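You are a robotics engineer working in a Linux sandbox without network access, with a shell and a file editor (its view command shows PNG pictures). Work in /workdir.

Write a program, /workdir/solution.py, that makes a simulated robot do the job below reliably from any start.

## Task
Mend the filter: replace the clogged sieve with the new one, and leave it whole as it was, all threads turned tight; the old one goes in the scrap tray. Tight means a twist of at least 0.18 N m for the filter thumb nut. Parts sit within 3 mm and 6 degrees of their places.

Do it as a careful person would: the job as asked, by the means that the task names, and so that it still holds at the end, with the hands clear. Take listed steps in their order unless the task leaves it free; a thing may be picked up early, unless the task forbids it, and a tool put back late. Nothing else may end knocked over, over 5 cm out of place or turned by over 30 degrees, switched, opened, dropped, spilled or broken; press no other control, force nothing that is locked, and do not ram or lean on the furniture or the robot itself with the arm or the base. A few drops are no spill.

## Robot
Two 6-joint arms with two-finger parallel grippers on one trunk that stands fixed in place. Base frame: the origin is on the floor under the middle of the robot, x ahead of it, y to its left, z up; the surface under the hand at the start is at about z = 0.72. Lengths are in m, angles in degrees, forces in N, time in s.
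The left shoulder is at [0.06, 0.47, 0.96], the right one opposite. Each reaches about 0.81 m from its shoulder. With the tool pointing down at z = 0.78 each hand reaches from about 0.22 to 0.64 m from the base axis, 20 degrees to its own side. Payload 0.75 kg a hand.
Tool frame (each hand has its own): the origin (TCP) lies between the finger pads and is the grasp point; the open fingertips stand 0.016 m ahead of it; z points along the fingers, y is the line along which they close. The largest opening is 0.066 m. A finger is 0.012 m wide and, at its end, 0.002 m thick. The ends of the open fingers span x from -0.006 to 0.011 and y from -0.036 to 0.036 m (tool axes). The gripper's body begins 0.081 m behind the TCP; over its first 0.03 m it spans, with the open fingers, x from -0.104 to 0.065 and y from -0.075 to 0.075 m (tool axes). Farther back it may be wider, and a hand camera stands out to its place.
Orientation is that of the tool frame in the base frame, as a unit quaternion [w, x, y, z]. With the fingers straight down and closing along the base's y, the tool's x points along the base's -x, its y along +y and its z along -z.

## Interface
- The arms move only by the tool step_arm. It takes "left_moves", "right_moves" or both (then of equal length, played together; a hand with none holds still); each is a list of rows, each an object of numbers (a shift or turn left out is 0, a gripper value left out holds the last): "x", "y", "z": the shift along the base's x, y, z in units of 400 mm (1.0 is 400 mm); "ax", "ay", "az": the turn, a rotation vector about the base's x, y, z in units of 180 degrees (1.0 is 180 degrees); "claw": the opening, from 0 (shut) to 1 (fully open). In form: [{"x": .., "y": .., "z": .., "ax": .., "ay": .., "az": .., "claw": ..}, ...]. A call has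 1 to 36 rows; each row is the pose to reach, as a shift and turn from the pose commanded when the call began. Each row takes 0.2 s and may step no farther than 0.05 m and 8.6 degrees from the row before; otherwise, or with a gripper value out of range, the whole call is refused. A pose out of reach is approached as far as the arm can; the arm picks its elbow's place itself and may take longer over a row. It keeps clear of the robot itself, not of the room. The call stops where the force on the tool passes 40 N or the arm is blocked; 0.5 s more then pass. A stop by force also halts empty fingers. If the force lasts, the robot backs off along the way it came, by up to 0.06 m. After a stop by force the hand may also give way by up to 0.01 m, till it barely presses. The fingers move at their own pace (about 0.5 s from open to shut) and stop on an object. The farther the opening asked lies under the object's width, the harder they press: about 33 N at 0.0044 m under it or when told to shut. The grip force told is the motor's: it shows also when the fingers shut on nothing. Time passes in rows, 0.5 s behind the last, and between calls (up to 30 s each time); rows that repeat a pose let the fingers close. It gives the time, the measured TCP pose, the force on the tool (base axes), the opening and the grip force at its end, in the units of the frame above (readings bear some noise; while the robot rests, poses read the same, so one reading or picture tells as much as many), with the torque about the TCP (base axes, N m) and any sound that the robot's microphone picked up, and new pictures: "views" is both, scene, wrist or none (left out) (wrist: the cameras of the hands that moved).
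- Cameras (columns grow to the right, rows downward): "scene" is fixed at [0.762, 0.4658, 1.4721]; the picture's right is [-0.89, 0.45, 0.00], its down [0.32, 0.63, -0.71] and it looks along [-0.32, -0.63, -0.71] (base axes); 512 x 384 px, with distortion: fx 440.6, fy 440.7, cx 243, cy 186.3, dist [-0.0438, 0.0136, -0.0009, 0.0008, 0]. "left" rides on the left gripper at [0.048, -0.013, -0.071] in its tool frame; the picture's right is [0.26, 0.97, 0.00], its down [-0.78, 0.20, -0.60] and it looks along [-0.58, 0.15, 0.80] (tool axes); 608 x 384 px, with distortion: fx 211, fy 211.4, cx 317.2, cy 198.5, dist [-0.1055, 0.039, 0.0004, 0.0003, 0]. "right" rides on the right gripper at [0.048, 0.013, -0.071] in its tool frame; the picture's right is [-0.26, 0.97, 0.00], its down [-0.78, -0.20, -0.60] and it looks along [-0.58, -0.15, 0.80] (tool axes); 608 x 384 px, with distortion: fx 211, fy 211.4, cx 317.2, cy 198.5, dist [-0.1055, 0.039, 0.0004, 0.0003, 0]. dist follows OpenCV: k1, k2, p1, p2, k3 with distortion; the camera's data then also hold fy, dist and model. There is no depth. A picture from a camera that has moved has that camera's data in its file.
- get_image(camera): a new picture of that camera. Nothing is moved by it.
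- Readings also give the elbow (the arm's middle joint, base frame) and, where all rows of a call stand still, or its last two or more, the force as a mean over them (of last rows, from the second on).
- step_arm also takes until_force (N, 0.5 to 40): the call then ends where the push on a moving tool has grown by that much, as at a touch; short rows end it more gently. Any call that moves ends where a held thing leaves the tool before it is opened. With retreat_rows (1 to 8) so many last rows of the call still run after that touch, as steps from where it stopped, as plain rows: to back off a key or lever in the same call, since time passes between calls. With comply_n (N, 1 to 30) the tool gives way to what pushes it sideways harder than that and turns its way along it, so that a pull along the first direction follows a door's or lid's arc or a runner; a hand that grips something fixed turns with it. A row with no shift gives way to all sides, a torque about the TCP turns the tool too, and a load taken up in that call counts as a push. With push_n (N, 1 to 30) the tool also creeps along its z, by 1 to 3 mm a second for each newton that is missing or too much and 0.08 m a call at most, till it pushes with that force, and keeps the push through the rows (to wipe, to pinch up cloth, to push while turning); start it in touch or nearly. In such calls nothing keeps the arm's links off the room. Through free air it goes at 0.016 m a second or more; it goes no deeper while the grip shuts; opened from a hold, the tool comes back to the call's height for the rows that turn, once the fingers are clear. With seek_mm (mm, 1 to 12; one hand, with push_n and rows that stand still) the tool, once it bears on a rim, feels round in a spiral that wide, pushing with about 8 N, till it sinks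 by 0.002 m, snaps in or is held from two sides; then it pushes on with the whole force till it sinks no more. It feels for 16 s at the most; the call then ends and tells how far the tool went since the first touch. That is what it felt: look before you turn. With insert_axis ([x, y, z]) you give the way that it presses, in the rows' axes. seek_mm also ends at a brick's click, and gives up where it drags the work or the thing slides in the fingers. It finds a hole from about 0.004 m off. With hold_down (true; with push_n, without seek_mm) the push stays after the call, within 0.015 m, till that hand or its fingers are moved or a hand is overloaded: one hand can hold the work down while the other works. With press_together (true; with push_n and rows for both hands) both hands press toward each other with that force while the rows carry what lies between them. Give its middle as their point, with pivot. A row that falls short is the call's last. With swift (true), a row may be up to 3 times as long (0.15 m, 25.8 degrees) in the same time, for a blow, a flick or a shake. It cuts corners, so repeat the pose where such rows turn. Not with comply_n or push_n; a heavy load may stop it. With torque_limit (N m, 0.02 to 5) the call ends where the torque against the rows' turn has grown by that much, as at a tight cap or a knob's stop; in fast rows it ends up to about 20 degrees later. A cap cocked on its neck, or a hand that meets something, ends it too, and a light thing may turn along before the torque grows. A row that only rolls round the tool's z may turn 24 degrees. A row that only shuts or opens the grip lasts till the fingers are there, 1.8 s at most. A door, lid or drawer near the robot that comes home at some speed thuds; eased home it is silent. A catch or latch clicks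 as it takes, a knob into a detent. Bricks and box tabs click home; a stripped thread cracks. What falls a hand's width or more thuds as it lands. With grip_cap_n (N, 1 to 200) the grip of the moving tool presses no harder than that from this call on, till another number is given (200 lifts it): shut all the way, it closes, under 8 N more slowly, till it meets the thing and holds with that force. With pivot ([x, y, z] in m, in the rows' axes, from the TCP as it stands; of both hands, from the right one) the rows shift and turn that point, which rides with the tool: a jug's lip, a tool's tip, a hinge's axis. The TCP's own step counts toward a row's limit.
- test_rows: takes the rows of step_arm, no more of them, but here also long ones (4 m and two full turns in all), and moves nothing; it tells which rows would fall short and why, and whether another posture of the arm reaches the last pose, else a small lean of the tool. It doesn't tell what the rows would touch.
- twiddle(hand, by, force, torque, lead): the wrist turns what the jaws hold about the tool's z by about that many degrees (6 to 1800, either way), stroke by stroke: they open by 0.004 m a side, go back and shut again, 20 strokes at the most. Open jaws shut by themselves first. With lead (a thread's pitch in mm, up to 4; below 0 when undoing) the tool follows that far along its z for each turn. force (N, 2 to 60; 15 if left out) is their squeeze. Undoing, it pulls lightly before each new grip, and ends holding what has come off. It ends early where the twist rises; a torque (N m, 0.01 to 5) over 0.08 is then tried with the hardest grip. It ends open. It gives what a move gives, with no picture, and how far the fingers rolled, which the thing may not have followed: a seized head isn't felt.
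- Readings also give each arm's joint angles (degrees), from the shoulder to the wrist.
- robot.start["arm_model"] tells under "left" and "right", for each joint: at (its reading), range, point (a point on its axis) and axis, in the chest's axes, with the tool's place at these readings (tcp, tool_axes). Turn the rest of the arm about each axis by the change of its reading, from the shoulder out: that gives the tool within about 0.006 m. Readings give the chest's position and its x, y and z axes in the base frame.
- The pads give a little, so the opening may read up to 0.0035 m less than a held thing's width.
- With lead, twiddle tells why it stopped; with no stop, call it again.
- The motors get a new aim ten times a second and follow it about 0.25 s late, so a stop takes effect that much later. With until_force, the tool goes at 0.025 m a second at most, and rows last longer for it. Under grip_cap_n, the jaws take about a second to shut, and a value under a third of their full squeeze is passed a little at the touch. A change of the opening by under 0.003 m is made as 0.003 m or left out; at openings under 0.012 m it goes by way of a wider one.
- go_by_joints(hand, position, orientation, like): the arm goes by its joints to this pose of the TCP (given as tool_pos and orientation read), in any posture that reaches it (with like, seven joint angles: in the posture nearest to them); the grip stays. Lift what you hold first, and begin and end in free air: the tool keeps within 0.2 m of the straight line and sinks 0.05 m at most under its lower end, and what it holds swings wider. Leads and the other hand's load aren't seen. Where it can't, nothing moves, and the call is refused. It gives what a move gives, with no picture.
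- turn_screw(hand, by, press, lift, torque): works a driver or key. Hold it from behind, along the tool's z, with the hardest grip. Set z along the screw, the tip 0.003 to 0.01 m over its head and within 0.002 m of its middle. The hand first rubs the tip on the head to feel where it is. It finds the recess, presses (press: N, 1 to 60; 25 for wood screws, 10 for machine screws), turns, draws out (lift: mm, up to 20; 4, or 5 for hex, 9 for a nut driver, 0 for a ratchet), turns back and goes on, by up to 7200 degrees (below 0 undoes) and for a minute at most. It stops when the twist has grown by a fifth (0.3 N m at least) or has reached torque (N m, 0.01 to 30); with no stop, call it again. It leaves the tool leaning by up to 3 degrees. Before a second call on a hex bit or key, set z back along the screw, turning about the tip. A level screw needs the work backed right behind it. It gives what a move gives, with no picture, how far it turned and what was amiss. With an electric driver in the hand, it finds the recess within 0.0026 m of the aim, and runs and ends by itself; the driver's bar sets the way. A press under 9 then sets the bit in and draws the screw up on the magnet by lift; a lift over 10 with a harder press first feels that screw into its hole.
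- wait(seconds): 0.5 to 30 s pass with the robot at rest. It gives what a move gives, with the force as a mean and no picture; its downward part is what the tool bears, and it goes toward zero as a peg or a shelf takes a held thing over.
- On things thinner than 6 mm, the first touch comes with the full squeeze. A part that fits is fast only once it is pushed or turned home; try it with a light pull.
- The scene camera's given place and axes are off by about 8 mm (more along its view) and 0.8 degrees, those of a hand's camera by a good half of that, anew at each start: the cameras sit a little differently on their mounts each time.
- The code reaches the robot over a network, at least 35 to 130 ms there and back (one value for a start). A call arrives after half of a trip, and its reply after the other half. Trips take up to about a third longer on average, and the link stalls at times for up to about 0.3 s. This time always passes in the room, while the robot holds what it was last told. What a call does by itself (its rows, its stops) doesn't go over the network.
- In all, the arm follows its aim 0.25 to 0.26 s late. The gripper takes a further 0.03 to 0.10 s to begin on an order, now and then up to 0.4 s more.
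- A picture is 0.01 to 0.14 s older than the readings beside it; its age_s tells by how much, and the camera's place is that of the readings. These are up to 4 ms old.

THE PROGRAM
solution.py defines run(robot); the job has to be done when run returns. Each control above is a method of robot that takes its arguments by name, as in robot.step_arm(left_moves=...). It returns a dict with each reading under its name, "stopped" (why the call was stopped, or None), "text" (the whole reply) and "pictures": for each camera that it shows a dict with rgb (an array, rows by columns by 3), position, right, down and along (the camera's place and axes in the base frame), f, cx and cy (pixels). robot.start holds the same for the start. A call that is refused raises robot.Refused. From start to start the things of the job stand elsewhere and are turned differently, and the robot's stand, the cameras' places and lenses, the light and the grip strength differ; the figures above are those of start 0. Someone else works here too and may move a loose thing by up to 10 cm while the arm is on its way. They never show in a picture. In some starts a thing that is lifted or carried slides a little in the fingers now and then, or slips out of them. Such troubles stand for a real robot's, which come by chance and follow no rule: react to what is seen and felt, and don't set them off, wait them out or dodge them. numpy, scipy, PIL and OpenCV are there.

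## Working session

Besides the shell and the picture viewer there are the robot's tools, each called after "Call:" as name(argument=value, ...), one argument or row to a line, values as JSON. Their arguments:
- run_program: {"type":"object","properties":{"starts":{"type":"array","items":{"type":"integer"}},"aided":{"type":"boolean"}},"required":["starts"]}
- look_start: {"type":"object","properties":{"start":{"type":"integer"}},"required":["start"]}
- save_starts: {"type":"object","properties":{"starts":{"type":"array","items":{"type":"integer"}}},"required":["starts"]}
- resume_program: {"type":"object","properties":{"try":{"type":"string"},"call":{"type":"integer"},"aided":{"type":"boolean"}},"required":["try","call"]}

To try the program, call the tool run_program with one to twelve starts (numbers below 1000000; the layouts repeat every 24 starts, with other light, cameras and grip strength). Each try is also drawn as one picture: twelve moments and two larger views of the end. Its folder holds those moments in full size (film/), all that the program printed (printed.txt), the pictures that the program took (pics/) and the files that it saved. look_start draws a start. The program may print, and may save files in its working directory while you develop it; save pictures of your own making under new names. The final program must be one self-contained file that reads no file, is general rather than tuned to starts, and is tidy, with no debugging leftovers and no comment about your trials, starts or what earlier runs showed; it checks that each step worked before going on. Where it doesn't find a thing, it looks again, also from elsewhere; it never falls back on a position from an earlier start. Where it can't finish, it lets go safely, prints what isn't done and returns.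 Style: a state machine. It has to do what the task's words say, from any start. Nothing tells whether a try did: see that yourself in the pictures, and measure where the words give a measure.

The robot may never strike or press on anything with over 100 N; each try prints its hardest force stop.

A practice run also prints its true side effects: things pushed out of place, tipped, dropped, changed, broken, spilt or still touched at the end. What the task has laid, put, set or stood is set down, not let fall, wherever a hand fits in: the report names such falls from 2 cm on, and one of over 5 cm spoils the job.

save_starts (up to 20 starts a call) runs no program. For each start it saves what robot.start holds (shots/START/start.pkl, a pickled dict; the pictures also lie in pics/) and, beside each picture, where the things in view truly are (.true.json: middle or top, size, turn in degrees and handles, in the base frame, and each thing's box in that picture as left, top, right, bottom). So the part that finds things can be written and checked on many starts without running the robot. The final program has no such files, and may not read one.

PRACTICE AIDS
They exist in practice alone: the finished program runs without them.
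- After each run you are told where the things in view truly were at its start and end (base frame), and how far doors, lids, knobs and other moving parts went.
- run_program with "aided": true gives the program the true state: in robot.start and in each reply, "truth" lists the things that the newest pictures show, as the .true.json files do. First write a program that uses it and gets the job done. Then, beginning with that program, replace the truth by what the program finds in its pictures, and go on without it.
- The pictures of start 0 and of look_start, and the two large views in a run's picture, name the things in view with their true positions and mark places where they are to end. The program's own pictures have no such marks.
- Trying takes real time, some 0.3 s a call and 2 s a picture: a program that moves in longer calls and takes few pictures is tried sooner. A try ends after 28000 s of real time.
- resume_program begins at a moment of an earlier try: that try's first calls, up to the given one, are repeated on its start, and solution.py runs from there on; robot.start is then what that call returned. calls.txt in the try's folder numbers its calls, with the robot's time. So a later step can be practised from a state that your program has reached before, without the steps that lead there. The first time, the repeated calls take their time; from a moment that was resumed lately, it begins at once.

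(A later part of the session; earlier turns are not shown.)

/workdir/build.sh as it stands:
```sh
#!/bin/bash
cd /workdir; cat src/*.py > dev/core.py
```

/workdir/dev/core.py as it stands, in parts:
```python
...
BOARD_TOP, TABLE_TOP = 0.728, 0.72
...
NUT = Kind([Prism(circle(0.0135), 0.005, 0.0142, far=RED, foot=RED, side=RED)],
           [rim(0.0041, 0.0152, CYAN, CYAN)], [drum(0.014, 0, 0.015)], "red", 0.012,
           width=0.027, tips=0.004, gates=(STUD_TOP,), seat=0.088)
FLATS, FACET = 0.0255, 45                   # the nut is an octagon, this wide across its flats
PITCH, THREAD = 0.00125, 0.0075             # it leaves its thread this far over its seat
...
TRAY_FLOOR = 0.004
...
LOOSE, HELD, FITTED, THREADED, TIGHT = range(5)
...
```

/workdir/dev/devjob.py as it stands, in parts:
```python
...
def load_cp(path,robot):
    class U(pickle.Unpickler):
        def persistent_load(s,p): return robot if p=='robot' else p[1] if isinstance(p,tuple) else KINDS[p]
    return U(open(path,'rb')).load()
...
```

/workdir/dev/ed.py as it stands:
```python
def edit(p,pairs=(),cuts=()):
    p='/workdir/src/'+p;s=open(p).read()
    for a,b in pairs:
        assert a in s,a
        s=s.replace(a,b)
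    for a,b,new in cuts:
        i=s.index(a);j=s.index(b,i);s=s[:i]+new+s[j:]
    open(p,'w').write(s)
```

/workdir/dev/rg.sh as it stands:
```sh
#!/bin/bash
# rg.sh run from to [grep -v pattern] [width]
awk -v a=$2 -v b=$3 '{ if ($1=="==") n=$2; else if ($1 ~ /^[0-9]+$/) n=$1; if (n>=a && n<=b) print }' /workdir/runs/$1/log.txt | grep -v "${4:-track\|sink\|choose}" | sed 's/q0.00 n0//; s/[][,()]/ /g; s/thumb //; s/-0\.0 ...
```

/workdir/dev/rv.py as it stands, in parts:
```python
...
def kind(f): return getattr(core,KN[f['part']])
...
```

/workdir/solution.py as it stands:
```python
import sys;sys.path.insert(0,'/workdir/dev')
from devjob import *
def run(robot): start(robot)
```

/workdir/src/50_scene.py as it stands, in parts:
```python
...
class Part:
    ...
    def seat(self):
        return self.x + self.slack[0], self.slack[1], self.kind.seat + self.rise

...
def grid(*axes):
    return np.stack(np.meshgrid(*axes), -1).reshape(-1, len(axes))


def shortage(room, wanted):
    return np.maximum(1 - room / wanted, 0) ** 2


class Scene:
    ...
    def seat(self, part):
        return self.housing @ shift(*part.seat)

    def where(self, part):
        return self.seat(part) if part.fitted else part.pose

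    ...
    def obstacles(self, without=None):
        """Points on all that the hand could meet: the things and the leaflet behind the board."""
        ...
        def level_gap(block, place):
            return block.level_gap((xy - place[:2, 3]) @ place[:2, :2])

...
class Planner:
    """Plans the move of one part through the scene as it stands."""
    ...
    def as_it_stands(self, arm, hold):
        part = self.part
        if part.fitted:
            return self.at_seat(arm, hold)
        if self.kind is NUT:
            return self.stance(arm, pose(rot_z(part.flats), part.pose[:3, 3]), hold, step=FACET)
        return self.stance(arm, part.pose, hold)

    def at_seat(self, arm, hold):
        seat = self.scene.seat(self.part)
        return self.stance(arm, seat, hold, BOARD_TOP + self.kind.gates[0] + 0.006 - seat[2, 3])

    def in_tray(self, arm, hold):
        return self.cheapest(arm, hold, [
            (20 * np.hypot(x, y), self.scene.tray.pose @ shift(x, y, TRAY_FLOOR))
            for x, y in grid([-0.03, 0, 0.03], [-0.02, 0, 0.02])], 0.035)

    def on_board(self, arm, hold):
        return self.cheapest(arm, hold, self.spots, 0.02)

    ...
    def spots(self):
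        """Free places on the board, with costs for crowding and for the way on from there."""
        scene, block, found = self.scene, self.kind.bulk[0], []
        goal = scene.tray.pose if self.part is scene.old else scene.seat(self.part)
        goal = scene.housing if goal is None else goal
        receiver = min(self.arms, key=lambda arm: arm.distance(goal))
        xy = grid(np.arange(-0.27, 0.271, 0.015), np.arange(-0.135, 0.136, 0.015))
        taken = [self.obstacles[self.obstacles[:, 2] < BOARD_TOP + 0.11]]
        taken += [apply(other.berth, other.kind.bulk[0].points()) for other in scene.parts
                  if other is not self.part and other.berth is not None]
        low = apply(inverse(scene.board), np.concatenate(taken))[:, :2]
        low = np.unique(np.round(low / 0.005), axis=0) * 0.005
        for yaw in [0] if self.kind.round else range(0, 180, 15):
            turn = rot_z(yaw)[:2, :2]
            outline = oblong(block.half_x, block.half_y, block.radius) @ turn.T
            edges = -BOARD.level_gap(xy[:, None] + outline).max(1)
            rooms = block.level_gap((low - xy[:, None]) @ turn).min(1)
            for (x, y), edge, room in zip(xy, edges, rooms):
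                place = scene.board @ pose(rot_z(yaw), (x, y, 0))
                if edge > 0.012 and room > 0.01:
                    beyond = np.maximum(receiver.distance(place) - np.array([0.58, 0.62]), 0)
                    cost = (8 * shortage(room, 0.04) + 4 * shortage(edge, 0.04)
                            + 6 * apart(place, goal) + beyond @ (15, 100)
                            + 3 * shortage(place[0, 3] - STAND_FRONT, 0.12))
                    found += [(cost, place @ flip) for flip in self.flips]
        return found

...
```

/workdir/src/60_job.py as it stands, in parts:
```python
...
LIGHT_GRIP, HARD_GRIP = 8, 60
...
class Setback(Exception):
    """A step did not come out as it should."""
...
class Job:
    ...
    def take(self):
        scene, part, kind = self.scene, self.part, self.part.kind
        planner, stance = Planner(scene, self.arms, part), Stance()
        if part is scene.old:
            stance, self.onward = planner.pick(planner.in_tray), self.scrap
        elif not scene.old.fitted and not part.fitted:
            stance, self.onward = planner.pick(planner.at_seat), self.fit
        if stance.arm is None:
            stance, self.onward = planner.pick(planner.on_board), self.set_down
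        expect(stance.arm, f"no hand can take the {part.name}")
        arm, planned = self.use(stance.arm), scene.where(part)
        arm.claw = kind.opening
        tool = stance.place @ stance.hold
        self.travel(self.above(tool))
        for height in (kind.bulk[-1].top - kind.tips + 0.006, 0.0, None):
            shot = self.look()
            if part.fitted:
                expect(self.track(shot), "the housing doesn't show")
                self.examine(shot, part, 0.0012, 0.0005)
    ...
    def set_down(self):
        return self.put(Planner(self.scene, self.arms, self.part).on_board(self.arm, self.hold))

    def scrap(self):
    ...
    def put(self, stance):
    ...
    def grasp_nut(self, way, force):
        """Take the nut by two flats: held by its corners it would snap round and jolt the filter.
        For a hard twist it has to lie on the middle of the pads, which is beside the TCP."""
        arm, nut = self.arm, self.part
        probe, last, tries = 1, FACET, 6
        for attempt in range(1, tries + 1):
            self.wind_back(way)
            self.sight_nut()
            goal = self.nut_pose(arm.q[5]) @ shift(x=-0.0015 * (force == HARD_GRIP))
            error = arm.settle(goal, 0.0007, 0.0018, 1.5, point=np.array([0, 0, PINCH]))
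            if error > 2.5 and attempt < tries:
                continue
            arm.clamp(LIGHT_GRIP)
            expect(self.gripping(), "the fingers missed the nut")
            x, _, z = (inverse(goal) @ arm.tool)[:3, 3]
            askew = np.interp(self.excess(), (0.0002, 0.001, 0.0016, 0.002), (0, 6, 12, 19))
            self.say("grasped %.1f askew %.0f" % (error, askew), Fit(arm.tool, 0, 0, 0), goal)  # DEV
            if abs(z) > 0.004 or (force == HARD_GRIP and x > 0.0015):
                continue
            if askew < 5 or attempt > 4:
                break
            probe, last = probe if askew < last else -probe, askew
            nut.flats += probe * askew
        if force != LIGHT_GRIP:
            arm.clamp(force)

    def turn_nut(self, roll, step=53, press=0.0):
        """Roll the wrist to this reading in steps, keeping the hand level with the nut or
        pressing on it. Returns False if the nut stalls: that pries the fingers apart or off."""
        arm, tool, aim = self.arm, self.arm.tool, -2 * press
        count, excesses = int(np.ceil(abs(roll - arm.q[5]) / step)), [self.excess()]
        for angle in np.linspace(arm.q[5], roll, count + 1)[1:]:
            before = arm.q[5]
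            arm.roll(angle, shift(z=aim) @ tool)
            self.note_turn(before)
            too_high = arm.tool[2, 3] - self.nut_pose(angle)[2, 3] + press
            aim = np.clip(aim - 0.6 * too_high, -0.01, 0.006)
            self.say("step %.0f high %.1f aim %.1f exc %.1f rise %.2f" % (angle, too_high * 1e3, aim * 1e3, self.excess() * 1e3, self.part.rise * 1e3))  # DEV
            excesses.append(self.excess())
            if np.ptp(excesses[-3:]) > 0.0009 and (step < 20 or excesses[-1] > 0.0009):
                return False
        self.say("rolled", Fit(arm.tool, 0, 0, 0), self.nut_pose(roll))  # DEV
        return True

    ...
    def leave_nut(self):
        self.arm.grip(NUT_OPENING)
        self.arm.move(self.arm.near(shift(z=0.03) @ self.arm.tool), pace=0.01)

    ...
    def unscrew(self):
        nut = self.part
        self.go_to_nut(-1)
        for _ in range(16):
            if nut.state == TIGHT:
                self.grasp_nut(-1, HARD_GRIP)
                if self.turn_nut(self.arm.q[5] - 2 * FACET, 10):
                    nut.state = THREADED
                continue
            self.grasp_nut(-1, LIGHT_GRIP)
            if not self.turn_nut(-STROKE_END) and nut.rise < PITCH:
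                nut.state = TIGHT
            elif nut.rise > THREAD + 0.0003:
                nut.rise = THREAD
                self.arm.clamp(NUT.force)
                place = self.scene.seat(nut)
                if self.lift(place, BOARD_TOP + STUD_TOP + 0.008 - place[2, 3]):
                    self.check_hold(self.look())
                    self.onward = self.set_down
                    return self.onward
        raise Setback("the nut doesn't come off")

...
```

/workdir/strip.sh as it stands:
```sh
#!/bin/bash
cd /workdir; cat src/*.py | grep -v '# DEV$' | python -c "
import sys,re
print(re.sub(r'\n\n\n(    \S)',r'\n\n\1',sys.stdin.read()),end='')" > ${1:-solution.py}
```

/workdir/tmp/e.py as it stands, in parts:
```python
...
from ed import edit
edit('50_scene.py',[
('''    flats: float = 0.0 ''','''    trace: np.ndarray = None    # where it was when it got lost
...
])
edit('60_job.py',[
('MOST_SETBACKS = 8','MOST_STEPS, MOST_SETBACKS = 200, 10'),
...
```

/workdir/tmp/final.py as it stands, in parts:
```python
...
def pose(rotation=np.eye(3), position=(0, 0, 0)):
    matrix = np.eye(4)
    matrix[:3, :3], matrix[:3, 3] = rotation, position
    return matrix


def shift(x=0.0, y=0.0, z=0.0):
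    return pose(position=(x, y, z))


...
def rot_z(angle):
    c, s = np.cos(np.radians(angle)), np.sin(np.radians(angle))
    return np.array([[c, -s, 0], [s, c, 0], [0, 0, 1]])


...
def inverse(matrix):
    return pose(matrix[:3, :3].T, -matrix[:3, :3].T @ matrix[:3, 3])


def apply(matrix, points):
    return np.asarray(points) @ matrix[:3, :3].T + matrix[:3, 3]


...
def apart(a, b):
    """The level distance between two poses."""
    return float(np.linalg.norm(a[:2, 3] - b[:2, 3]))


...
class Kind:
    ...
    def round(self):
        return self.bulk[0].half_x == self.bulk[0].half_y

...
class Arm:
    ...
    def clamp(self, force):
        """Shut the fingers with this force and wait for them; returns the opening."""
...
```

```bash
cd /workdir; cat > /tmp/e1.py <<'E'
import sys;sys.path.insert(0,'dev')
from ed import edit
edit('50_scene.py',[
('''        part = self.part
        if part.fitted:
            return self.at_seat(arm, hold)
        if self.kind is NUT:
            return self.stance(arm, pose(rot_z(part.flats), part.pose[:3, 3]), hold, step=FACET)
        return self.stance(arm, part.pose, hold)
''','''        part, place = self.part, self.scene.where(self.part)
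        if self.kind is NUT:
            return self.stance(arm, pose(rot_z(part.flats), place[:3, 3]), hold, step=FACET)
        return self.at_seat(arm, hold) if part.fitted else self.stance(arm, place, hold)
'''),
('''            (20 * np.hypot(x, y), self.scene.tray.pose @ shift(x, y, TRAY_FLOOR))
            for x, y in grid([-0.03, 0, 0.03], [-0.02, 0, 0.02])], 0.035)
''','''            (2000 * (x * x + y * y), self.scene.tray.pose @ shift(x, y, TRAY_FLOOR))
            for x, y in grid([-0.03, -0.015, 0, 0.015, 0.03], [-0.02, 0, 0.02])], 0.035)
'''),
('''        taken = [self.obstacles[self.obstacles[:, 2] < BOARD_TOP + 0.11]]
        taken += [apply(other.berth, other.kind.bulk[0].points()) for other in scene.parts
                  if other is not self.part and other.berth is not None]
        low = apply(inverse(scene.board), np.concatenate(taken))[:, :2]
        low = np.unique(np.round(low / 0.005), axis=0) * 0.005
''','''        low = self.obstacles[self.obstacles[:, 2] < BOARD_TOP + 0.11]
        berths = [apply(other.berth, other.kind.bulk[0].points()) for other in scene.parts
                  if other is not self.part and other.berth is not None]
        taken, kept = (np.unique(np.round(apply(inverse(scene.board), points)[:, :2] / 0.005),
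                                 axis=0) * 0.005 for points in (low, np.vstack(berths + [low[0]])))
'''),
('''            rooms = block.level_gap((low - xy[:, None]) @ turn).min(1)
            for (x, y), edge, room in zip(xy, edges, rooms):
''','''            rooms, spares = (block.level_gap((points - xy[:, None]) @ turn).min(1)
                             for points in (taken, kept))
            for (x, y), edge, room, spare in zip(xy, edges, rooms, spares):
'''),
('''                    cost = (8 * shortage(room, 0.04) + 4 * shortage(edge, 0.04)
                            + 6 * apart(place, goal) + beyond @ (15, 100)
''','''                    cost = (8 * shortage(min(room, spare), 0.04) + 4 * shortage(edge, 0.04)
                            + 10 * (spare < 0.01) + 6 * apart(place, goal) + beyond @ (15, 100)
'''),
])
edit('60_job.py',[
('''        return self.put(Planner(self.scene, self.arms, self.part).on_board(self.arm, self.hold))
''','''        """Put the part on the board; if this hold reaches no free place, back in its seat."""
        stance = Planner(self.scene, self.arms, self.part).on_board(self.arm, self.hold)
        return self.put(stance) if stance.arm else self.fit
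'''),
('''        if stance.arm is None:
            self.onward = self.set_down
            return self.onward
        turn''','''        if stance.arm is None:
            self.onward = self.set_down
            raise Setback(f"this hold doesn't take the {part.name} to its seat")
        turn'''),
('''            if abs(z) > 0.004 or (force == HARD_GRIP and x > 0.0015):
''','''            if abs(z) > 0.004 or x > 0.0015:
'''),
('''            if np.ptp(excesses[-3:]) > 0.0009 and (step < 20 or excesses[-1] > 0.0009):
''','''            off_flats = step < 20 or not -0.0015 < excesses[-1] < 0.0009
            if off_flats and np.ptp(excesses[-3:]) > 0.0009:
'''),
('''                nut.rise = THREAD
                self.arm.clamp(NUT.force)
                place = self.scene.seat(nut)
''','''                nut.rise = THREAD
                place, planner = self.scene.seat(nut), Planner(self.scene, self.arms, nut)
                if planner.on_board(self.arm, inverse(place) @ self.arm.tool).arm is None:
                    self.leave_nut()
                    return self.take
                self.arm.clamp(NUT.force)
'''),
])
E
python /tmp/e1.py; ./build.sh; ls runs/047_start26/cp; dev/rg.sh 047_start26 330 480 'track\|sink\|step' | tail -20
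```

```text
0000_find_filter.pkl
0001_survey.pkl
0034_unscrew.pkl
0152_set_down.pkl
0168_unscrew.pkl
0283_recover.pkl
0283_set_down.pkl
0285_recover.pkl
0285_set_down.pkl
0286_recover.pkl
0286_set_down.pkl
0287_recover.pkl
0287_set_down.pkl
0288_recover.pkl
0288_set_down.pkl
0289_recover.pkl
0289_set_down.pkl
0290_recover.pkl
0290_set_down.pkl
0291_recover.pkl
0291_set_down.pkl
0292_recover.pkl
0292_set_down.pkl
0293_recover.pkl
0293_set_down.pkl
0294_set_down.pkl
```

```bash
cd /workdir; cat > /tmp/t1.py <<'E'
import sys,glob,time;sys.path.insert(0,'dev')
from devjob import *
import devjob
class R: pass
for f in sorted(glob.glob('runs/047_*/cp/*_set_down.pkl')):
    d,name=load_cp(f,R())
    p=d['part']
    if p.kind is not NUT or ('start26' in f and int(f[-17:-13])>283): continue
    out=[]
    for st in (HELD,THREADED):
        p.state=st;t=time.time()
        s=Planner(d['scene'],d['arms'],p).on_board(d['arm'],d['hold'])
        out.append('%.1f %s %.1fs'%(s.cost,None if s.place is None else s.place[:2,3].round(3),time.time()-t))
    print(f[9:16],f[-17:-13],d['arm'].side,out)
E
python /tmp/t1.py
```

```text
start26 0152 right ['0.7 [ 0.451 -0.126] 0.1s', '0.7 [ 0.451 -0.126] 0.1s']
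start26 0283 left ['18.7 [0.536 0.15 ] 0.2s', '18.7 [0.536 0.15 ] 0.2s']
start27 0147 left ['1.1 [0.501 0.387] 0.1s', '1.1 [0.501 0.387] 0.1s']
start27 0308 left ['1.0 [ 0.372 -0.008] 0.1s', '1.0 [ 0.372 -0.008] 0.1s']
start28 0144 right ['1.7 [ 0.531 -0.168] 0.2s', '1.7 [ 0.531 -0.168] 0.1s']
start28 0282 right ['3.7 [ 0.255 -0.182] 0.2s', '3.8 [ 0.401 -0.334] 0.2s']
start30 0151 right ['3.4 [ 0.491 -0.264] 0.2s', '3.4 [ 0.491 -0.264] 0.1s']
start30 0295 right ['3.6 [ 0.314 -0.095] 0.1s', '3.6 [ 0.314 -0.095] 0.1s']
start32 0150 right ['0.8 [ 0.432 -0.127] 0.1s', '0.8 [ 0.432 -0.127] 0.1s']
start32 0310 left ['1.5 [0.523 0.223] 0.1s', '1.5 [0.523 0.223] 0.1s']
start33 0164 right ['2.1 [0.333 0.02 ] 0.1s', '2.1 [0.333 0.02 ] 0.1s']
start33 0359 right ['3.0 [ 0.386 -0.25 ] 0.1s', '3.0 [ 0.386 -0.25 ] 0.1s']
start34 0162 right ['3.5 [ 0.397 -0.246] 0.1s', '3.5 [ 0.397 -0.246] 0.1s']
start34 0318 right ['4.2 [ 0.367 -0.171] 0.1s', '4.2 [ 0.367 -0.171] 0.1s']
start35 0149 left ['1.2 [0.505 0.378] 0.1s', '1.2 [0.505 0.378] 0.1s']
start35 0299 left ['1.1 [ 0.36  -0.019] 0.1s', '1.1 [ 0.36  -0.019] 0.1s']
start36 0144 left ['1.1 [0.537 0.319] 0.1s', '1.1 [0.537 0.319] 0.1s']
start36 0289 left ['1.2 [ 0.317 -0.035] 0.1s', '1.2 [ 0.317 -0.035] 0.1s']
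start39 0150 left ['1.2 [0.478 0.378] 0.1s', '1.2 [0.478 0.378] 0.1s']
start39 0293 left ['1.1 [ 0.319 -0.021] 0.1s', '1.1 [ 0.319 -0.021] 0.1s']
start40 0142 left ['1.1 [0.498 0.355] 0.1s', '1.1 [0.498 0.355] 0.1s']
start40 0281 left ['1.1 [ 0.328 -0.025] 0.1s', '1.1 [ 0.328 -0.025] 0.1s']
start41 0145 right ['2.9 [ 0.549 -0.151] 0.2s', '2.9 [ 0.549 -0.151] 0.2s']
start41 0329 right ['4.5 [ 0.314 -0.121] 0.2s', '4.5 [ 0.314 -0.121] 0.2s']
```

```bash
cd /workdir; cat > /tmp/e1.py <<'E'
import sys;sys.path.insert(0,'dev')
from ed import edit
edit('50_scene.py',[
('''np.vstack(berths + [low[0]])))''','''np.vstack([low] + berths)))'''),
('''8 * shortage(min(room, spare), 0.04)''','''8 * shortage(spare, 0.04)'''),
])
E
python /tmp/e1.py; ./build.sh; python /tmp/t1.py | head -3; python dev/smoke.py 0,0,0 2,0,0 3,0.02,1 5,0.03,2 2>&1 | tail -30; ./strip.sh; wc solution.py; awk 'length>100' solution.py | wc -l; grep -c DEV solution.py
```

```text
start26 0152 right ['0.7 [ 0.451 -0.126] 0.1s', '0.7 [ 0.451 -0.126] 0.1s']
start26 0283 left ['18.7 [0.536 0.15 ] 0.2s', '18.7 [0.536 0.15 ] 0.2s']
start27 0147 left ['1.1 [0.501 0.387] 0.1s', '1.1 [0.501 0.387] 0.1s']
0 0.0 916 calls 0 setbacks [] The filter is mended.
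2 0.0 991 calls 0 setbacks [] The filter is mended.
3 0.02 981 calls 3 setbacks ["the baffle ring isn't where it should be", "the clamp bar doesn't show in its place", "the nut doesn't show on its stud"] The filter is mended.
5 0.03 918 calls 3 setbacks ['left the tool', 'no'] The filter is mended.
 1932 10488 91282 solution.py
0
0
```

Call:
run_program(
  starts=[50,49,51,53,55,61,62,66,67,68,69,70],
)

```text
start 50: the program ran to its end; ended at 607 s after 456 calls; force stops 0; side effects: none; picture: runs/048_start50/film.png
truly, at the start (base frame, m): filter housing middle [0.41, -0.007, 0.78], turned -133.0 degrees; new sieve middle [0.652, 0.122, 0.755], turned -135.0 degrees; baffle ring middle [0.402, 0.0, 0.775], turned -133.0 degrees; filter dome middle [0.402, 0.0, 0.782], turned -133.0 degrees; clamp bar middle [0.402, 0.0, 0.81], turned -133.0 degrees; filter thumb nut middle [0.443, 0.044, 0.823], turned -133.0 degrees; filter thumb nut middle [0.361, -0.044, 0.823], turned -133.0 degrees; scrap tray top [0.346, -0.215, 0.732], turned -135.0 degrees; scrap tray middle [0.346, -0.215, 0.74], turned -135.0 degrees; filter service board middle [0.483, -0.048, 0.724], turned -135.0 degrees; filter leaflet middle [0.719, -0.342, 0.853], turned -139.0 degrees
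truly, at the end (base frame, m): filter housing middle [0.409, -0.005, 0.78], turned -131.0 degrees; new sieve middle [0.652, 0.122, 0.755], turned -135.0 degrees; baffle ring middle [0.28, -0.103, 0.736], turned -63.0 degrees; filter dome middle [0.585, 0.121, 0.766], turned -123.0 degrees; clamp bar middle [0.533, 0.09, 0.734], turned -44.0 degrees; filter thumb nut middle [0.567, 0.183, 0.735], turned -137.0 degrees; filter thumb nut middle [0.427, -0.124, 0.735], turned -159.0 degrees; clogged sieve middle [0.345, -0.213, 0.759], turned -146.0 degrees; scrap tray top [0.347, -0.215, 0.732], turned -135.0 degrees; scrap tray middle [0.347, -0.215, 0.74], turned -135.0 degrees; sliding glass door middle [0.577, -0.747, 1.112], slid to 1.15 (shut 0.0, open 1.15); caddy leaflet middle [0.278, -0.816, 0.853], turned -135.0 degrees
truly, parts that move: sliding glass door slides from 0 (shut) to 1150 (open) mm: 1150 at the start, 1150 to 1150 on the way, 1150 at the end
Setback: no hand can take the new sieve
Setback: no hand can take the new sieve
Setback: no hand can take the new sieve
Setback: no hand can take the new sieve
Setback: no hand can take the new sieve
Setback: no hand can take the new sieve
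Setback: no hand can take the new sieve
Setback: no hand can take the new sieve
Setback: no hand can take the new sieve
Setback: no hand can take the new sieve
Setback: no hand can take the new sieve
Not done: the new sieve isn't in place; the baffle ring isn't in place; the filter dome isn't in place; the clamp bar isn't in place; the thumb nut isn't in place; the thumb nut isn't in place; a thumb nut isn't tight; a thumb nut isn't tight

start 49: the program ran to its end; ended at 1475 s after 1154 calls; force stops 0; side effects: none; picture: runs/048_start49/film.png
truly, at the start (base frame, m): filter housing middle [0.441, -0.016, 0.78], turned -130.0 degrees; new sieve middle [0.684, 0.143, 0.755], turned -137.0 degrees; baffle ring middle [0.433, -0.009, 0.775], turned -130.0 degrees; filter dome middle [0.433, -0.009, 0.782], turned -130.0 degrees; clamp bar middle [0.433, -0.009, 0.81], turned -130.0 degrees; filter thumb nut middle [0.472, 0.037, 0.823], turned -130.0 degrees; filter thumb nut middle [0.394, -0.054, 0.823], turned -130.0 degrees; scrap tray top [0.58, -0.118, 0.732], turned -145.0 degrees; filter service board middle [0.509, -0.021, 0.724], turned -137.0 degrees; scrap tray middle [0.58, -0.118, 0.74], turned -145.0 degrees
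truly, at the end (base frame, m): filter housing middle [0.441, -0.012, 0.78], turned -128.0 degrees; baffle ring middle [0.433, -0.005, 0.775], turned -130.0 degrees; filter dome middle [0.432, -0.005, 0.782], turned -128.0 degrees; clamp bar middle [0.432, -0.005, 0.81], turned -128.0 degrees; filter thumb nut middle [0.469, 0.042, 0.823], turned 138.0 degrees; filter thumb nut middle [0.396, -0.053, 0.824], turned -108.0 degrees; clogged sieve middle [0.57, -0.123, 0.759], turned -73.0 degrees; scrap tray top [0.581, -0.119, 0.732], turned -145.0 degrees; caddy leaflet middle [0.314, -0.78, 0.853], turned -135.0 degrees
truly, parts that move: sliding glass door slides from 0 (shut) to 1150 (open) mm: 1150 at the start, 1150 to 1150 on the way, 1150 at the end
The filter is mended.

start 51: the program ran to its end; ended at 1434 s after 1099 calls; force stops 0; side effects: none; picture: runs/048_start51/film.png
truly, at the start (base frame, m): filter housing middle [0.508, 0.137, 0.78], turned -99.0 degrees; new sieve middle [0.408, 0.4, 0.755], turned -83.0 degrees; baffle ring middle [0.497, 0.139, 0.775], turned -99.0 degrees; filter dome middle [0.497, 0.139, 0.782], turned -99.0 degrees; clamp bar middle [0.497, 0.139, 0.81], turned -99.0 degrees; filter thumb nut middle [0.506, 0.198, 0.823], turned -99.0 degrees; filter thumb nut middle [0.487, 0.08, 0.823], turned -99.0 degrees; scrap tray top [0.485, -0.049, 0.732], turned -83.0 degrees; filter service board middle [0.438, 0.162, 0.724], turned -83.0 degrees; scrap tray middle [0.485, -0.049, 0.74], turned -83.0 degrees; filter leaflet middle [0.751, 0.289, 0.853], turned -90.0 degrees
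truly, at the end (base frame, m): filter housing middle [0.499, 0.136, 0.78], turned -105.0 degrees; baffle ring middle [0.488, 0.138, 0.775], turned -105.0 degrees; filter dome middle [0.488, 0.139, 0.782], turned -104.0 degrees; clamp bar middle [0.488, 0.139, 0.81], turned -106.0 degrees; filter thumb nut middle [0.504, 0.197, 0.824], turned -123.0 degrees; filter thumb nut middle [0.473, 0.081, 0.823], turned 135.0 degrees; clogged sieve middle [0.467, -0.039, 0.759], turned -129.0 degrees; scrap tray top [0.485, -0.049, 0.732], turned -83.0 degrees
Setback: stopped in row 4 (left hand): the held thing left the tool; the commanded pose is now the measured one
The filter is mended.

start 53: the program ran to its end; ended at 1751 s after 1420 calls; force stops 0; side effects: none; picture: runs/048_start53/film.png
truly, at the start (base frame, m): filter housing middle [0.4, -0.067, 0.78], turned -127.0 degrees; new sieve middle [0.634, 0.075, 0.755], turned -136.0 degrees; baffle ring middle [0.392, -0.061, 0.775], turned -127.0 degrees; filter dome middle [0.392, -0.061, 0.782], turned -127.0 degrees; clamp bar middle [0.392, -0.061, 0.81], turned -127.0 degrees; filter thumb nut middle [0.428, -0.013, 0.823], turned -127.0 degrees; filter thumb nut middle [0.355, -0.108, 0.823], turned -127.0 degrees; scrap tray top [0.323, -0.257, 0.732], turned -136.0 degrees; scrap tray middle [0.323, -0.257, 0.74], turned -136.0 degrees; filter leaflet middle [0.642, -0.373, 0.853], turned -134.0 degrees; filter service board middle [0.462, -0.093, 0.724], turned -136.0 degrees
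truly, at the end (base frame, m): filter housing middle [0.399, -0.069, 0.78], turned -128.0 degrees; new sieve middle [0.39, -0.063, 0.771], turned -143.0 degrees; baffle ring middle [0.391, -0.063, 0.775], turned -129.0 degrees; filter dome middle [0.391, -0.062, 0.782], turned -129.0 degrees; clamp bar middle [0.391, -0.062, 0.81], turned -128.0 degrees; filter thumb nut middle [0.427, -0.015, 0.823], turned -37.0 degrees; filter thumb nut middle [0.354, -0.11, 0.824], turned -106.0 degrees; clogged sieve middle [0.319, -0.259, 0.759], turned -134.0 degrees; scrap tray top [0.322, -0.258, 0.732], turned -136.0 degrees; scrap tray middle [0.322, -0.258, 0.74], turned -136.0 degrees; sliding glass door middle [0.542, -0.783, 1.112], slid to 1.15 (shut 0.0, open 1.15); filter leaflet middle [0.642, -0.373, 0.853], turned -134.0 degrees
truly, parts that move: sliding glass door slides from 0 (shut) to 1150 (open) mm: 1150 at the start, 1150 to 1150 on the way, 1150 at the end
Setback: the thumb nut doesn't go in
The filter is mended.

start 55: the program ran to its end; ended at 1629 s after 1302 calls; force stops 0; side effects: none; picture: runs/048_start55/film.png
truly, at the start (base frame, m): filter housing middle [0.551, 0.116, 0.78], turned -103.0 degrees; new sieve middle [0.467, 0.393, 0.755], turned -90.0 degrees; baffle ring middle [0.54, 0.119, 0.775], turned -103.0 degrees; filter dome middle [0.54, 0.119, 0.782], turned -103.0 degrees; clamp bar middle [0.54, 0.119, 0.81], turned -103.0 degrees; filter thumb nut middle [0.554, 0.177, 0.823], turned -103.0 degrees; filter thumb nut middle [0.527, 0.06, 0.823], turned -103.0 degrees; scrap tray top [0.488, -0.062, 0.732], turned -90.0 degrees; filter service board middle [0.468, 0.153, 0.724], turned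 -90.0 degrees; scrap tray middle [0.488, -0.062, 0.74], turned -90.0 degrees
truly, at the end (base frame, m): filter housing middle [0.54, 0.118, 0.78], turned -105.0 degrees; baffle ring middle [0.529, 0.121, 0.775], turned -105.0 degrees; filter dome middle [0.53, 0.121, 0.782], turned -107.0 degrees; clamp bar middle [0.53, 0.121, 0.81], turned -105.0 degrees; filter thumb nut middle [0.545, 0.178, 0.824], turned -116.0 degrees; filter thumb nut middle [0.514, 0.063, 0.823], turned -151.0 degrees; clogged sieve middle [0.483, -0.059, 0.759], turned -136.0 degrees; scrap tray top [0.489, -0.063, 0.732], turned -90.0 degrees
Setback: the fingers missed the nut
The filter is mended.

start 61: the program ran to its end; ended at 1374 s after 1086 calls; force stops 0; side effects: none; picture: runs/048_start61/film.png
truly, at the start (base frame, m): filter housing middle [0.385, -0.124, 0.78], turned -130.0 degrees; new sieve middle [0.542, 0.103, 0.755], turned -132.0 degrees; baffle ring middle [0.377, -0.117, 0.775], turned -130.0 degrees; filter dome middle [0.377, -0.117, 0.782], turned -130.0 degrees; clamp bar middle [0.377, -0.117, 0.81], turned -130.0 degrees; filter thumb nut middle [0.415, -0.071, 0.823], turned -130.0 degrees; filter thumb nut middle [0.339, -0.164, 0.823], turned -130.0 degrees; scrap tray top [0.251, -0.247, 0.732], turned -132.0 degrees; scrap tray middle [0.251, -0.247, 0.74], turned -132.0 degrees; filter leaflet middle [0.616, -0.279, 0.853], turned -131.0 degrees; filter service board middle [0.381, -0.074, 0.724], turned -132.0 degrees
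truly, at the end (base frame, m): filter housing middle [0.386, -0.124, 0.78], turned -129.0 degrees; new sieve middle [0.378, -0.117, 0.771], turned -145.0 degrees; baffle ring middle [0.378, -0.117, 0.775], turned -130.0 degrees; filter dome middle [0.378, -0.116, 0.782], turned -129.0 degrees; clamp bar middle [0.378, -0.116, 0.81], turned -130.0 degrees; filter thumb nut middle [0.416, -0.07, 0.823], turned 39.0 degrees; filter thumb nut middle [0.34, -0.163, 0.824], turned -127.0 degrees; clogged sieve middle [0.25, -0.244, 0.759], turned -155.0 degrees; scrap tray top [0.252, -0.246, 0.732], turned -132.0 degrees; sliding glass door middle [0.471, -0.783, 1.112], slid to 1.15 (shut 0.0, open 1.15); scrap tray middle [0.252, -0.246, 0.74], turned -132.0 degrees; filter leaflet middle [0.616, -0.279, 0.853], turned -131.0 degrees
truly, parts that move: sliding glass door slides from 0 (shut) to 1150 (open) mm: 1150 at the start, 1150 to 1150 on the way, 1150 at the end
The filter is mended.

start 62: the program ran to its end; ended at 1711 s after 1346 calls; force stops 0; side effects: none; picture: runs/048_start62/film.png
truly, at the start (base frame, m): filter housing middle [0.484, -0.093, 0.78], turned -126.0 degrees; new sieve middle [0.654, 0.126, 0.755], turned -132.0 degrees; baffle ring middle [0.476, -0.087, 0.775], turned -126.0 degrees; filter dome middle [0.476, -0.087, 0.782], turned -126.0 degrees; clamp bar middle [0.476, -0.087, 0.81], turned -126.0 degrees; filter thumb nut middle [0.511, -0.038, 0.823], turned -126.0 degrees; filter thumb nut middle [0.441, -0.136, 0.823], turned -126.0 degrees; scrap tray top [0.363, -0.224, 0.732], turned -132.0 degrees; scrap tray middle [0.363, -0.224, 0.74], turned -132.0 degrees; filter service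 board middle [0.493, -0.052, 0.724], turned -132.0 degrees; filter leaflet middle [0.782, -0.211, 0.853], turned -141.0 degrees
truly, at the end (base frame, m): filter housing middle [0.482, -0.094, 0.78], turned -125.0 degrees; new sieve middle [0.473, -0.088, 0.771], turned -171.0 degrees; baffle ring middle [0.474, -0.088, 0.775], turned -129.0 degrees; filter dome middle [0.473, -0.088, 0.782], turned -124.0 degrees; clamp bar middle [0.473, -0.087, 0.81], turned -125.0 degrees; filter thumb nut middle [0.508, -0.039, 0.823], turned -85.0 degrees; filter thumb nut middle [0.439, -0.137, 0.824], turned -138.0 degrees; clogged sieve middle [0.365, -0.226, 0.759], turned -132.0 degrees; scrap tray top [0.363, -0.225, 0.732], turned -132.0 degrees; scrap tray middle [0.363, -0.225, 0.74], turned -132.0 degrees; caddy leaflet middle [0.278, -0.816, 0.853], turned -135.0 degrees
truly, parts that move: sliding glass door slides from 0 (shut) to 1150 (open) mm: 1150 at the start, 1150 to 1150 on the way, 1150 at the end
The filter is mended.

start 66: the program ran to its end; ended at 1823 s after 1500 calls; force stops 0; side effects: none; picture: runs/048_start66/film.png
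truly, at the start (base frame, m): filter housing middle [0.474, -0.085, 0.78], turned -142.0 degrees; new sieve middle [0.62, 0.154, 0.755], turned -134.0 degrees; baffle ring middle [0.467, -0.076, 0.775], turned -142.0 degrees; filter dome middle [0.467, -0.076, 0.782], turned -142.0 degrees; clamp bar middle [0.467, -0.076, 0.81], turned -142.0 degrees; filter thumb nut middle [0.514, -0.039, 0.823], turned -142.0 degrees; filter thumb nut middle [0.42, -0.113, 0.823], turned -142.0 degrees; clogged sieve middle [0.467, -0.076, 0.771], turned -142.0 degrees; scrap tray top [0.317, -0.186, 0.732], turned -134.0 degrees; scrap tray middle [0.317, -0.186, 0.74], turned -134.0 degrees; filter service board middle [0.453, -0.018, 0.724], turned -134.0 degrees; filter leaflet middle [0.734, -0.15, 0.853], turned -135.0 degrees
truly, at the end (base frame, m): filter housing middle [0.472, -0.088, 0.78], turned -142.0 degrees; new sieve middle [0.465, -0.079, 0.771], turned -158.0 degrees; baffle ring middle [0.465, -0.079, 0.775], turned 144.0 degrees; filter dome middle [0.465, -0.079, 0.782], turned -144.0 degrees; clamp bar middle [0.464, -0.079, 0.81], turned -143.0 degrees; filter thumb nut middle [0.513, -0.043, 0.823], turned -103.0 degrees; filter thumb nut middle [0.417, -0.116, 0.824], turned 139.0 degrees; clogged sieve middle [0.31, -0.185, 0.759], turned -147.0 degrees; scrap tray top [0.317, -0.186, 0.732], turned -134.0 degrees; sliding glass door middle [0.542, -0.712, 1.112], slid to 1.15 (shut 0.0, open 1.15); caddy leaflet middle [0.243, -0.78, 0.853], turned -135.0 degrees; scrap tray middle [0.317, -0.186, 0.74], turned -134.0 degrees
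truly, parts that move: sliding glass door slides from 0 (shut) to 1150 (open) mm: 1150 at the start, 1150 to 1150 on the way, 1150 at the end
Setback: the fingers missed the nut
The filter is mended.

start 67: the program ran to its end; ended at 1542 s after 1230 calls; force stops 0; side effects: none; picture: runs/048_start67/film.png
truly, at the start (base frame, m): filter housing middle [0.474, -0.078, 0.78], turned 178.0 degrees; new sieve middle [0.631, 0.156, 0.755], turned -131.0 degrees; baffle ring middle [0.474, -0.067, 0.775], turned 178.0 degrees; filter dome middle [0.474, -0.067, 0.782], turned 178.0 degrees; clamp bar middle [0.474, -0.067, 0.81], turned 178.0 degrees; filter thumb nut middle [0.534, -0.069, 0.823], turned 178.0 degrees; filter thumb nut middle [0.414, -0.064, 0.823], turned 178.0 degrees; scrap tray top [0.347, -0.2, 0.732], turned -131.0 degrees; scrap tray middle [0.347, -0.2, 0.74], turned -131.0 degrees; filter service board middle [0.473, -0.025, 0.724], turned -131.0 degrees; filter leaflet middle [0.758, -0.191, 0.853], turned -140.0 degrees
truly, at the end (base frame, m): filter housing middle [0.475, -0.087, 0.78], turned 172.0 degrees; new sieve middle [0.476, -0.076, 0.771], turned 158.0 degrees; baffle ring middle [0.477, -0.075, 0.775], turned -128.0 degrees; filter dome middle [0.476, -0.076, 0.782], turned 174.0 degrees; clamp bar middle [0.477, -0.075, 0.81], turned 172.0 degrees; filter thumb nut middle [0.536, -0.084, 0.823], turned -154.0 degrees; filter thumb nut middle [0.417, -0.068, 0.824], turned 179.0 degrees; clogged sieve middle [0.348, -0.2, 0.759], turned 169.0 degrees; scrap tray top [0.347, -0.199, 0.732], turned -131.0 degrees; sliding glass door middle [0.542, -0.712, 1.112], slid to 1.15 (shut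 0.0, open 1.15); scrap tray middle [0.347, -0.199, 0.74], turned -131.0 degrees; caddy leaflet middle [0.243, -0.78, 0.853], turned -135.0 degrees
truly, parts that move: sliding glass door slides from 0 (shut) to 1150 (open) mm: 1150 at the start, 1150 to 1150 on the way, 1150 at the end
The filter is mended.

start 68: the program ran to its end; ended at 1732 s after 1419 calls; force stops 0; side effects: none; picture: runs/048_start68/film.png
truly, at the start (base frame, m): filter housing middle [0.378, -0.059, 0.78], turned -143.0 degrees; new sieve middle [0.586, 0.119, 0.755], turned -135.0 degrees; baffle ring middle [0.372, -0.051, 0.775], turned -143.0 degrees; filter dome middle [0.372, -0.051, 0.782], turned -143.0 degrees; clamp bar middle [0.372, -0.051, 0.81], turned -143.0 degrees; filter thumb nut middle [0.42, -0.015, 0.823], turned -143.0 degrees; filter thumb nut middle [0.324, -0.087, 0.823], turned -143.0 degrees; scrap tray top [0.279, -0.217, 0.732], turned -135.0 degrees; filter service board middle [0.417, -0.051, 0.724], turned -135.0 degrees; scrap tray middle [0.279, -0.217, 0.74], turned -135.0 degrees; filter leaflet middle [0.723, -0.269, 0.853], turned -135.0 degrees
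truly, at the end (base frame, m): filter housing middle [0.38, -0.063, 0.78], turned -146.0 degrees; new sieve middle [0.374, -0.054, 0.771], turned -163.0 degrees; baffle ring middle [0.374, -0.054, 0.775], turned 45.0 degrees; filter dome middle [0.374, -0.054, 0.782], turned -88.0 degrees; clamp bar middle [0.374, -0.054, 0.81], turned -146.0 degrees; filter thumb nut middle [0.423, -0.021, 0.823], turned -103.0 degrees; filter thumb nut middle [0.324, -0.088, 0.824], turned -167.0 degrees; clogged sieve middle [0.278, -0.216, 0.759], turned -147.0 degrees; scrap tray top [0.279, -0.217, 0.732], turned -135.0 degrees; sliding glass door middle [0.506, -0.747, 1.112], slid to 1.15 (shut 0.0, open 1.15); scrap tray middle [0.279, -0.217, 0.74], turned -135.0 degrees; caddy leaflet middle [0.208, -0.816, 0.853], turned -135.0 degrees
truly, parts that move: sliding glass door slides from 0 (shut) to 1150 (open) mm: 1150 at the start, 1150 to 1150 on the way, 1150 at the end
Setback: the nut doesn't show on its stud
The filter is mended.

start 69: the program ran to its end; ended at 1580 s after 1150 calls; force stops 0; side effects: none; picture: runs/048_start69/film.png
truly, at the start (base frame, m): filter housing middle [0.518, 0.121, 0.78], turned -85.0 degrees; new sieve middle [0.464, 0.397, 0.755], turned -91.0 degrees; baffle ring middle [0.507, 0.12, 0.775], turned -85.0 degrees; filter dome middle [0.507, 0.12, 0.782], turned -85.0 degrees; clamp bar middle [0.507, 0.12, 0.81], turned -85.0 degrees; filter thumb nut middle [0.502, 0.18, 0.823], turned -85.0 degrees; filter thumb nut middle [0.512, 0.06, 0.823], turned -85.0 degrees; scrap tray top [0.474, -0.058, 0.732], turned -91.0 degrees; filter service board middle [0.459, 0.157, 0.724], turned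 -91.0 degrees; scrap tray middle [0.474, -0.058, 0.74], turned -91.0 degrees; filter leaflet middle [0.766, 0.149, 0.853], turned -90.0 degrees
truly, at the end (base frame, m): filter housing middle [0.507, 0.117, 0.78], turned -90.0 degrees; baffle ring middle [0.497, 0.117, 0.775], turned -89.0 degrees; filter dome middle [0.497, 0.117, 0.782], turned -88.0 degrees; clamp bar middle [0.497, 0.117, 0.81], turned -90.0 degrees; filter thumb nut middle [0.496, 0.177, 0.824], turned -67.0 degrees; filter thumb nut middle [0.497, 0.057, 0.823], turned 127.0 degrees; clogged sieve middle [0.472, -0.056, 0.759], turned -125.0 degrees; scrap tray top [0.475, -0.059, 0.732], turned -91.0 degrees
The filter is mended.

start 70: the program ran to its end; ended at 1463 s after 1138 calls; force stops 0; side effects: none; picture: runs/048_start70/film.png
truly, at the start (base frame, m): filter housing middle [0.372, -0.068, 0.78], turned -122.0 degrees; new sieve middle [0.608, 0.083, 0.755], turned -134.0 degrees; baffle ring middle [0.363, -0.062, 0.775], turned -122.0 degrees; filter dome middle [0.363, -0.062, 0.782], turned -122.0 degrees; clamp bar middle [0.363, -0.062, 0.81], turned -122.0 degrees; filter thumb nut middle [0.395, -0.011, 0.823], turned -122.0 degrees; filter thumb nut middle [0.331, -0.113, 0.823], turned -122.0 degrees; scrap tray top [0.305, -0.257, 0.732], turned -134.0 degrees; filter service board middle [0.441, -0.089, 0.724], turned -134.0 degrees; scrap tray middle [0.305, -0.257, 0.74], turned -134.0 degrees; filter leaflet middle [0.706, -0.274, 0.853], turned -133.0 degrees
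truly, at the end (base frame, m): filter housing middle [0.368, -0.067, 0.78], turned -120.0 degrees; new sieve middle [0.359, -0.062, 0.771], turned -135.0 degrees; baffle ring middle [0.359, -0.062, 0.775], turned -122.0 degrees; filter dome middle [0.359, -0.062, 0.782], turned -119.0 degrees; clamp bar middle [0.359, -0.062, 0.81], turned -120.0 degrees; filter thumb nut middle [0.389, -0.01, 0.823], turned -45.0 degrees; filter thumb nut middle [0.329, -0.114, 0.824], turned -115.0 degrees; clogged sieve middle [0.308, -0.254, 0.759], turned -123.0 degrees; scrap tray top [0.305, -0.257, 0.732], turned -134.0 degrees; scrap tray middle [0.305, -0.257, 0.74], turned -134.0 degrees; sliding glass door middle [0.542, -0.783, 1.112], slid to 1.15 (shut 0.0, open 1.15)
truly, parts that move: sliding glass door slides from 0 (shut) to 1150 (open) mm: 1150 at the start, 1150 to 1150 on the way, 1150 at the end
The filter is mended.
```

```bash
cd /workdir; cp solution.py dev/solution_048.py; ls runs/048_start50 runs/048_start50/film; head -c 600 runs/048_start50/calls.txt
```

```text
runs/048_start50:
calls.txt
film
film.png
pics
printed.txt
solution.py

runs/048_start50/film:
00_0s.png
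01_20s.png
02_59s.png
03_78s.png
04_112s.png
05_143s.png
06_198s.png
07_246s.png
08_344s.png
09_424s.png
10_553s.png
11_607s.png
1 0.1 s get_image
2 2.1 s go_by_joints
3 4.7 s step_arm
4 5.5 s go_by_joints
5 8.1 s step_arm
6 8.1 s get_image
7 11.1 s step_arm
8 11.2 s get_image
9 14.4 s step_arm
10 14.4 s get_image
11 19.9 s step_arm
12 20.0 s get_image
13 23.0 s step_arm
14 23.1 s get_image
15 26.2 s step_arm
16 26.3 s get_image
17 31.9 s step_arm
18 31.9 s get_image
19 36.7 s step_arm
20 41.3 s step_arm
21 41.4 s get_image
22 44.2 s step_arm
23 44.3 s get_image
24 47.5 s step_arm
25 47.6 s get_image
26 53.0 s step_arm
27 53.1 s get_image
28 55.8 s step_arm
29 55.9 s get_image
30 59.0 s step_arm
31 59.1 s get_image
32 6
```

View /workdir/runs/048_start50/film.png

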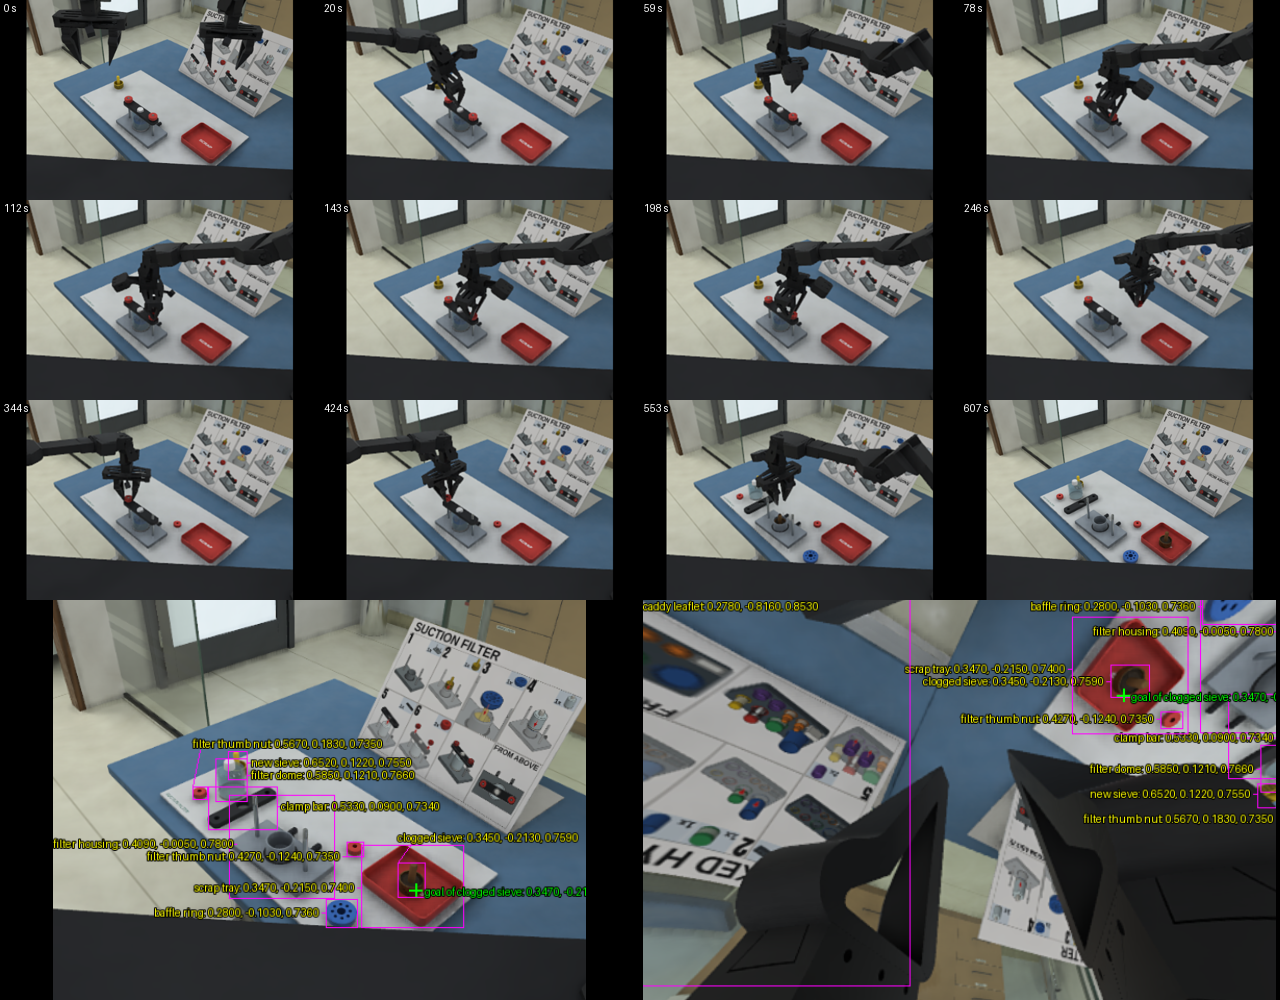

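```bash
cd /workdir; cat dev/smoke.py; ls shots | sort -n | tr '\n' ' '; ls dev
```

```text
"""control-flow test of the stripped file: fake robot, stubbed vision, random troubles"""
import sys,pickle,os,io,contextlib,random,numpy as np
os.system('./strip.sh tmp/final.py');sys.path.insert(0,'/workdir/tmp')
import final as F
from scipy.spatial.transform import Rotation as R
class Fake:
    class Refused(Exception): pass
    def __init__(s,n,p):
        s.start=pickle.load(open(f'/workdir/shots/{n}/start.pkl','rb'));s.o=dict(s.start,stopped=None,text='');s.p=p;s.n=0;s.cmd={};s.dropped=False;s.tq=0
    def arm(s,side): return [a for a in s.job.arms if a.side==side][0]
    def put(s,side,goal):
        a=s.arm(side);s.cmd[side]=goal;q=F.backward(a.shoulder,goal);q=q-(a.lead(q)-q);q[5]=F.wrap(q[5])
        s.o=dict(s.o,stopped=None);s.o[side+'_joint angles']=np.insert(q*a.signs,2,0).tolist();s.o[side+'_tool_pos']=F.forward(a.shoulder,q)[:3,3]
        s.o[side+'_contact_force']=[0,0,0];s.o[side+'_moment']=[0,0,0];s.n+=1
    def go_by_joints(s,hand,position,orientation,like):
        w,x,y,z=orientation;s.put(hand,F.pose(R.from_quat([x,y,z,w]).as_matrix(),position));return s.o
    def step_arm(s,**kw):
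        side='left' if 'left_moves' in kw else 'right';r=kw[side+'_moves'][-1];c=s.cmd[side]
        s.put(side,F.pose(F.from_vector(np.array([r['ax'],r['ay'],r['az']])*180)@c[:3,:3],c[:3,3]+np.array([r['x'],r['y'],r['z']])*.4))
        k=s.job.part.kind;shut=r['claw']==0
        if not shut: s.dropped=False
        elif s.job.hold is not None and random.random()<s.p/6 and not s.dropped: s.dropped=True;s.o['stopped']='left the tool'
        s.o[side+'_opening']=(0.001 if s.dropped else F.FLATS if k is F.NUT else k.width) if shut else r['claw']*.066;s.o[side+'_grip_force']=33*shut
        s.tq=s.tq+.04 if shut and s.arm(side).claw==0 and sys._getframe(3).f_code.co_name=='tighten' else 0
        s.o[side+'_moment']=[0,0,s.tq]
        if random.random()<s.p/40: raise s.Refused('no')
        return s.o
    def get_image(s,camera): return dict(s.o,pictures=s.start['pictures'])
real=F.Job.survey,F.Job.candidates,F.spot_board,F.spot_filter
def go(n,p,seed):
    random.seed(seed);rb=Fake(n,p);job=rb.job=F.Job(rb)
    F.locate=lambda shot,model,place,*a,**k:F.Fit(place,.9 if random.random()>p else .1,100,np.eye(6)*1e6)
    F.Arm.calibrate=lambda s,a,b,h,l:h
    sc=F.Shot(rb.start['pictures']['scene']);F.spot_board=lambda shots,h:real[2]([sc],h);F.spot_filter=lambda s,m,h:real[3](sc,m,h)
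    F.Job.candidates=lambda s,shots,part:real[1](s,[sc],part)[:1] if part.trace is None else [s.scene.grounded(F.pose(position=part.trace[:3,3]))]
    F.Job.disturbed=lambda s,shot:random.random()<p
    out=io.StringIO()
    with contextlib.redirect_stdout(out): job.run(job.choose)
    L=out.getvalue().splitlines();print(n,p,rb.n,'calls',len(L)-1,'setbacks',sorted({l[9:50] for l in L[:-1]})[:6],L[-1][:70])
if __name__=='__main__':
    for a in sys.argv[1:]:
        n,p,seed=a.split(',');go(int(n),float(p),int(seed))
0 1 2 3 4 5 6 7 8 9 10 11 12 13 14 15 16 17 18 19 20 21 22 23 __pycache__
a1.py
a2.py
a3.py
a4.py
a5.py
a6.py
arm0.py
cmds.py
core.py
creep.py
creep2.py
devjob.py
domeset.py
dometest.py
dq.py
drag.py
ed.py
exp.py
harness.py
holdtest.py
ikfit.py
kin.py
kin0.py
lg.py
lg.sh
ov.py
plan.py
plot.py
qs.py
rg.sh
rv.py
show.sh
smoke.py
solution_048.py
sysid.py
tq.sh
tune.py
vfit.py
vis.py
```

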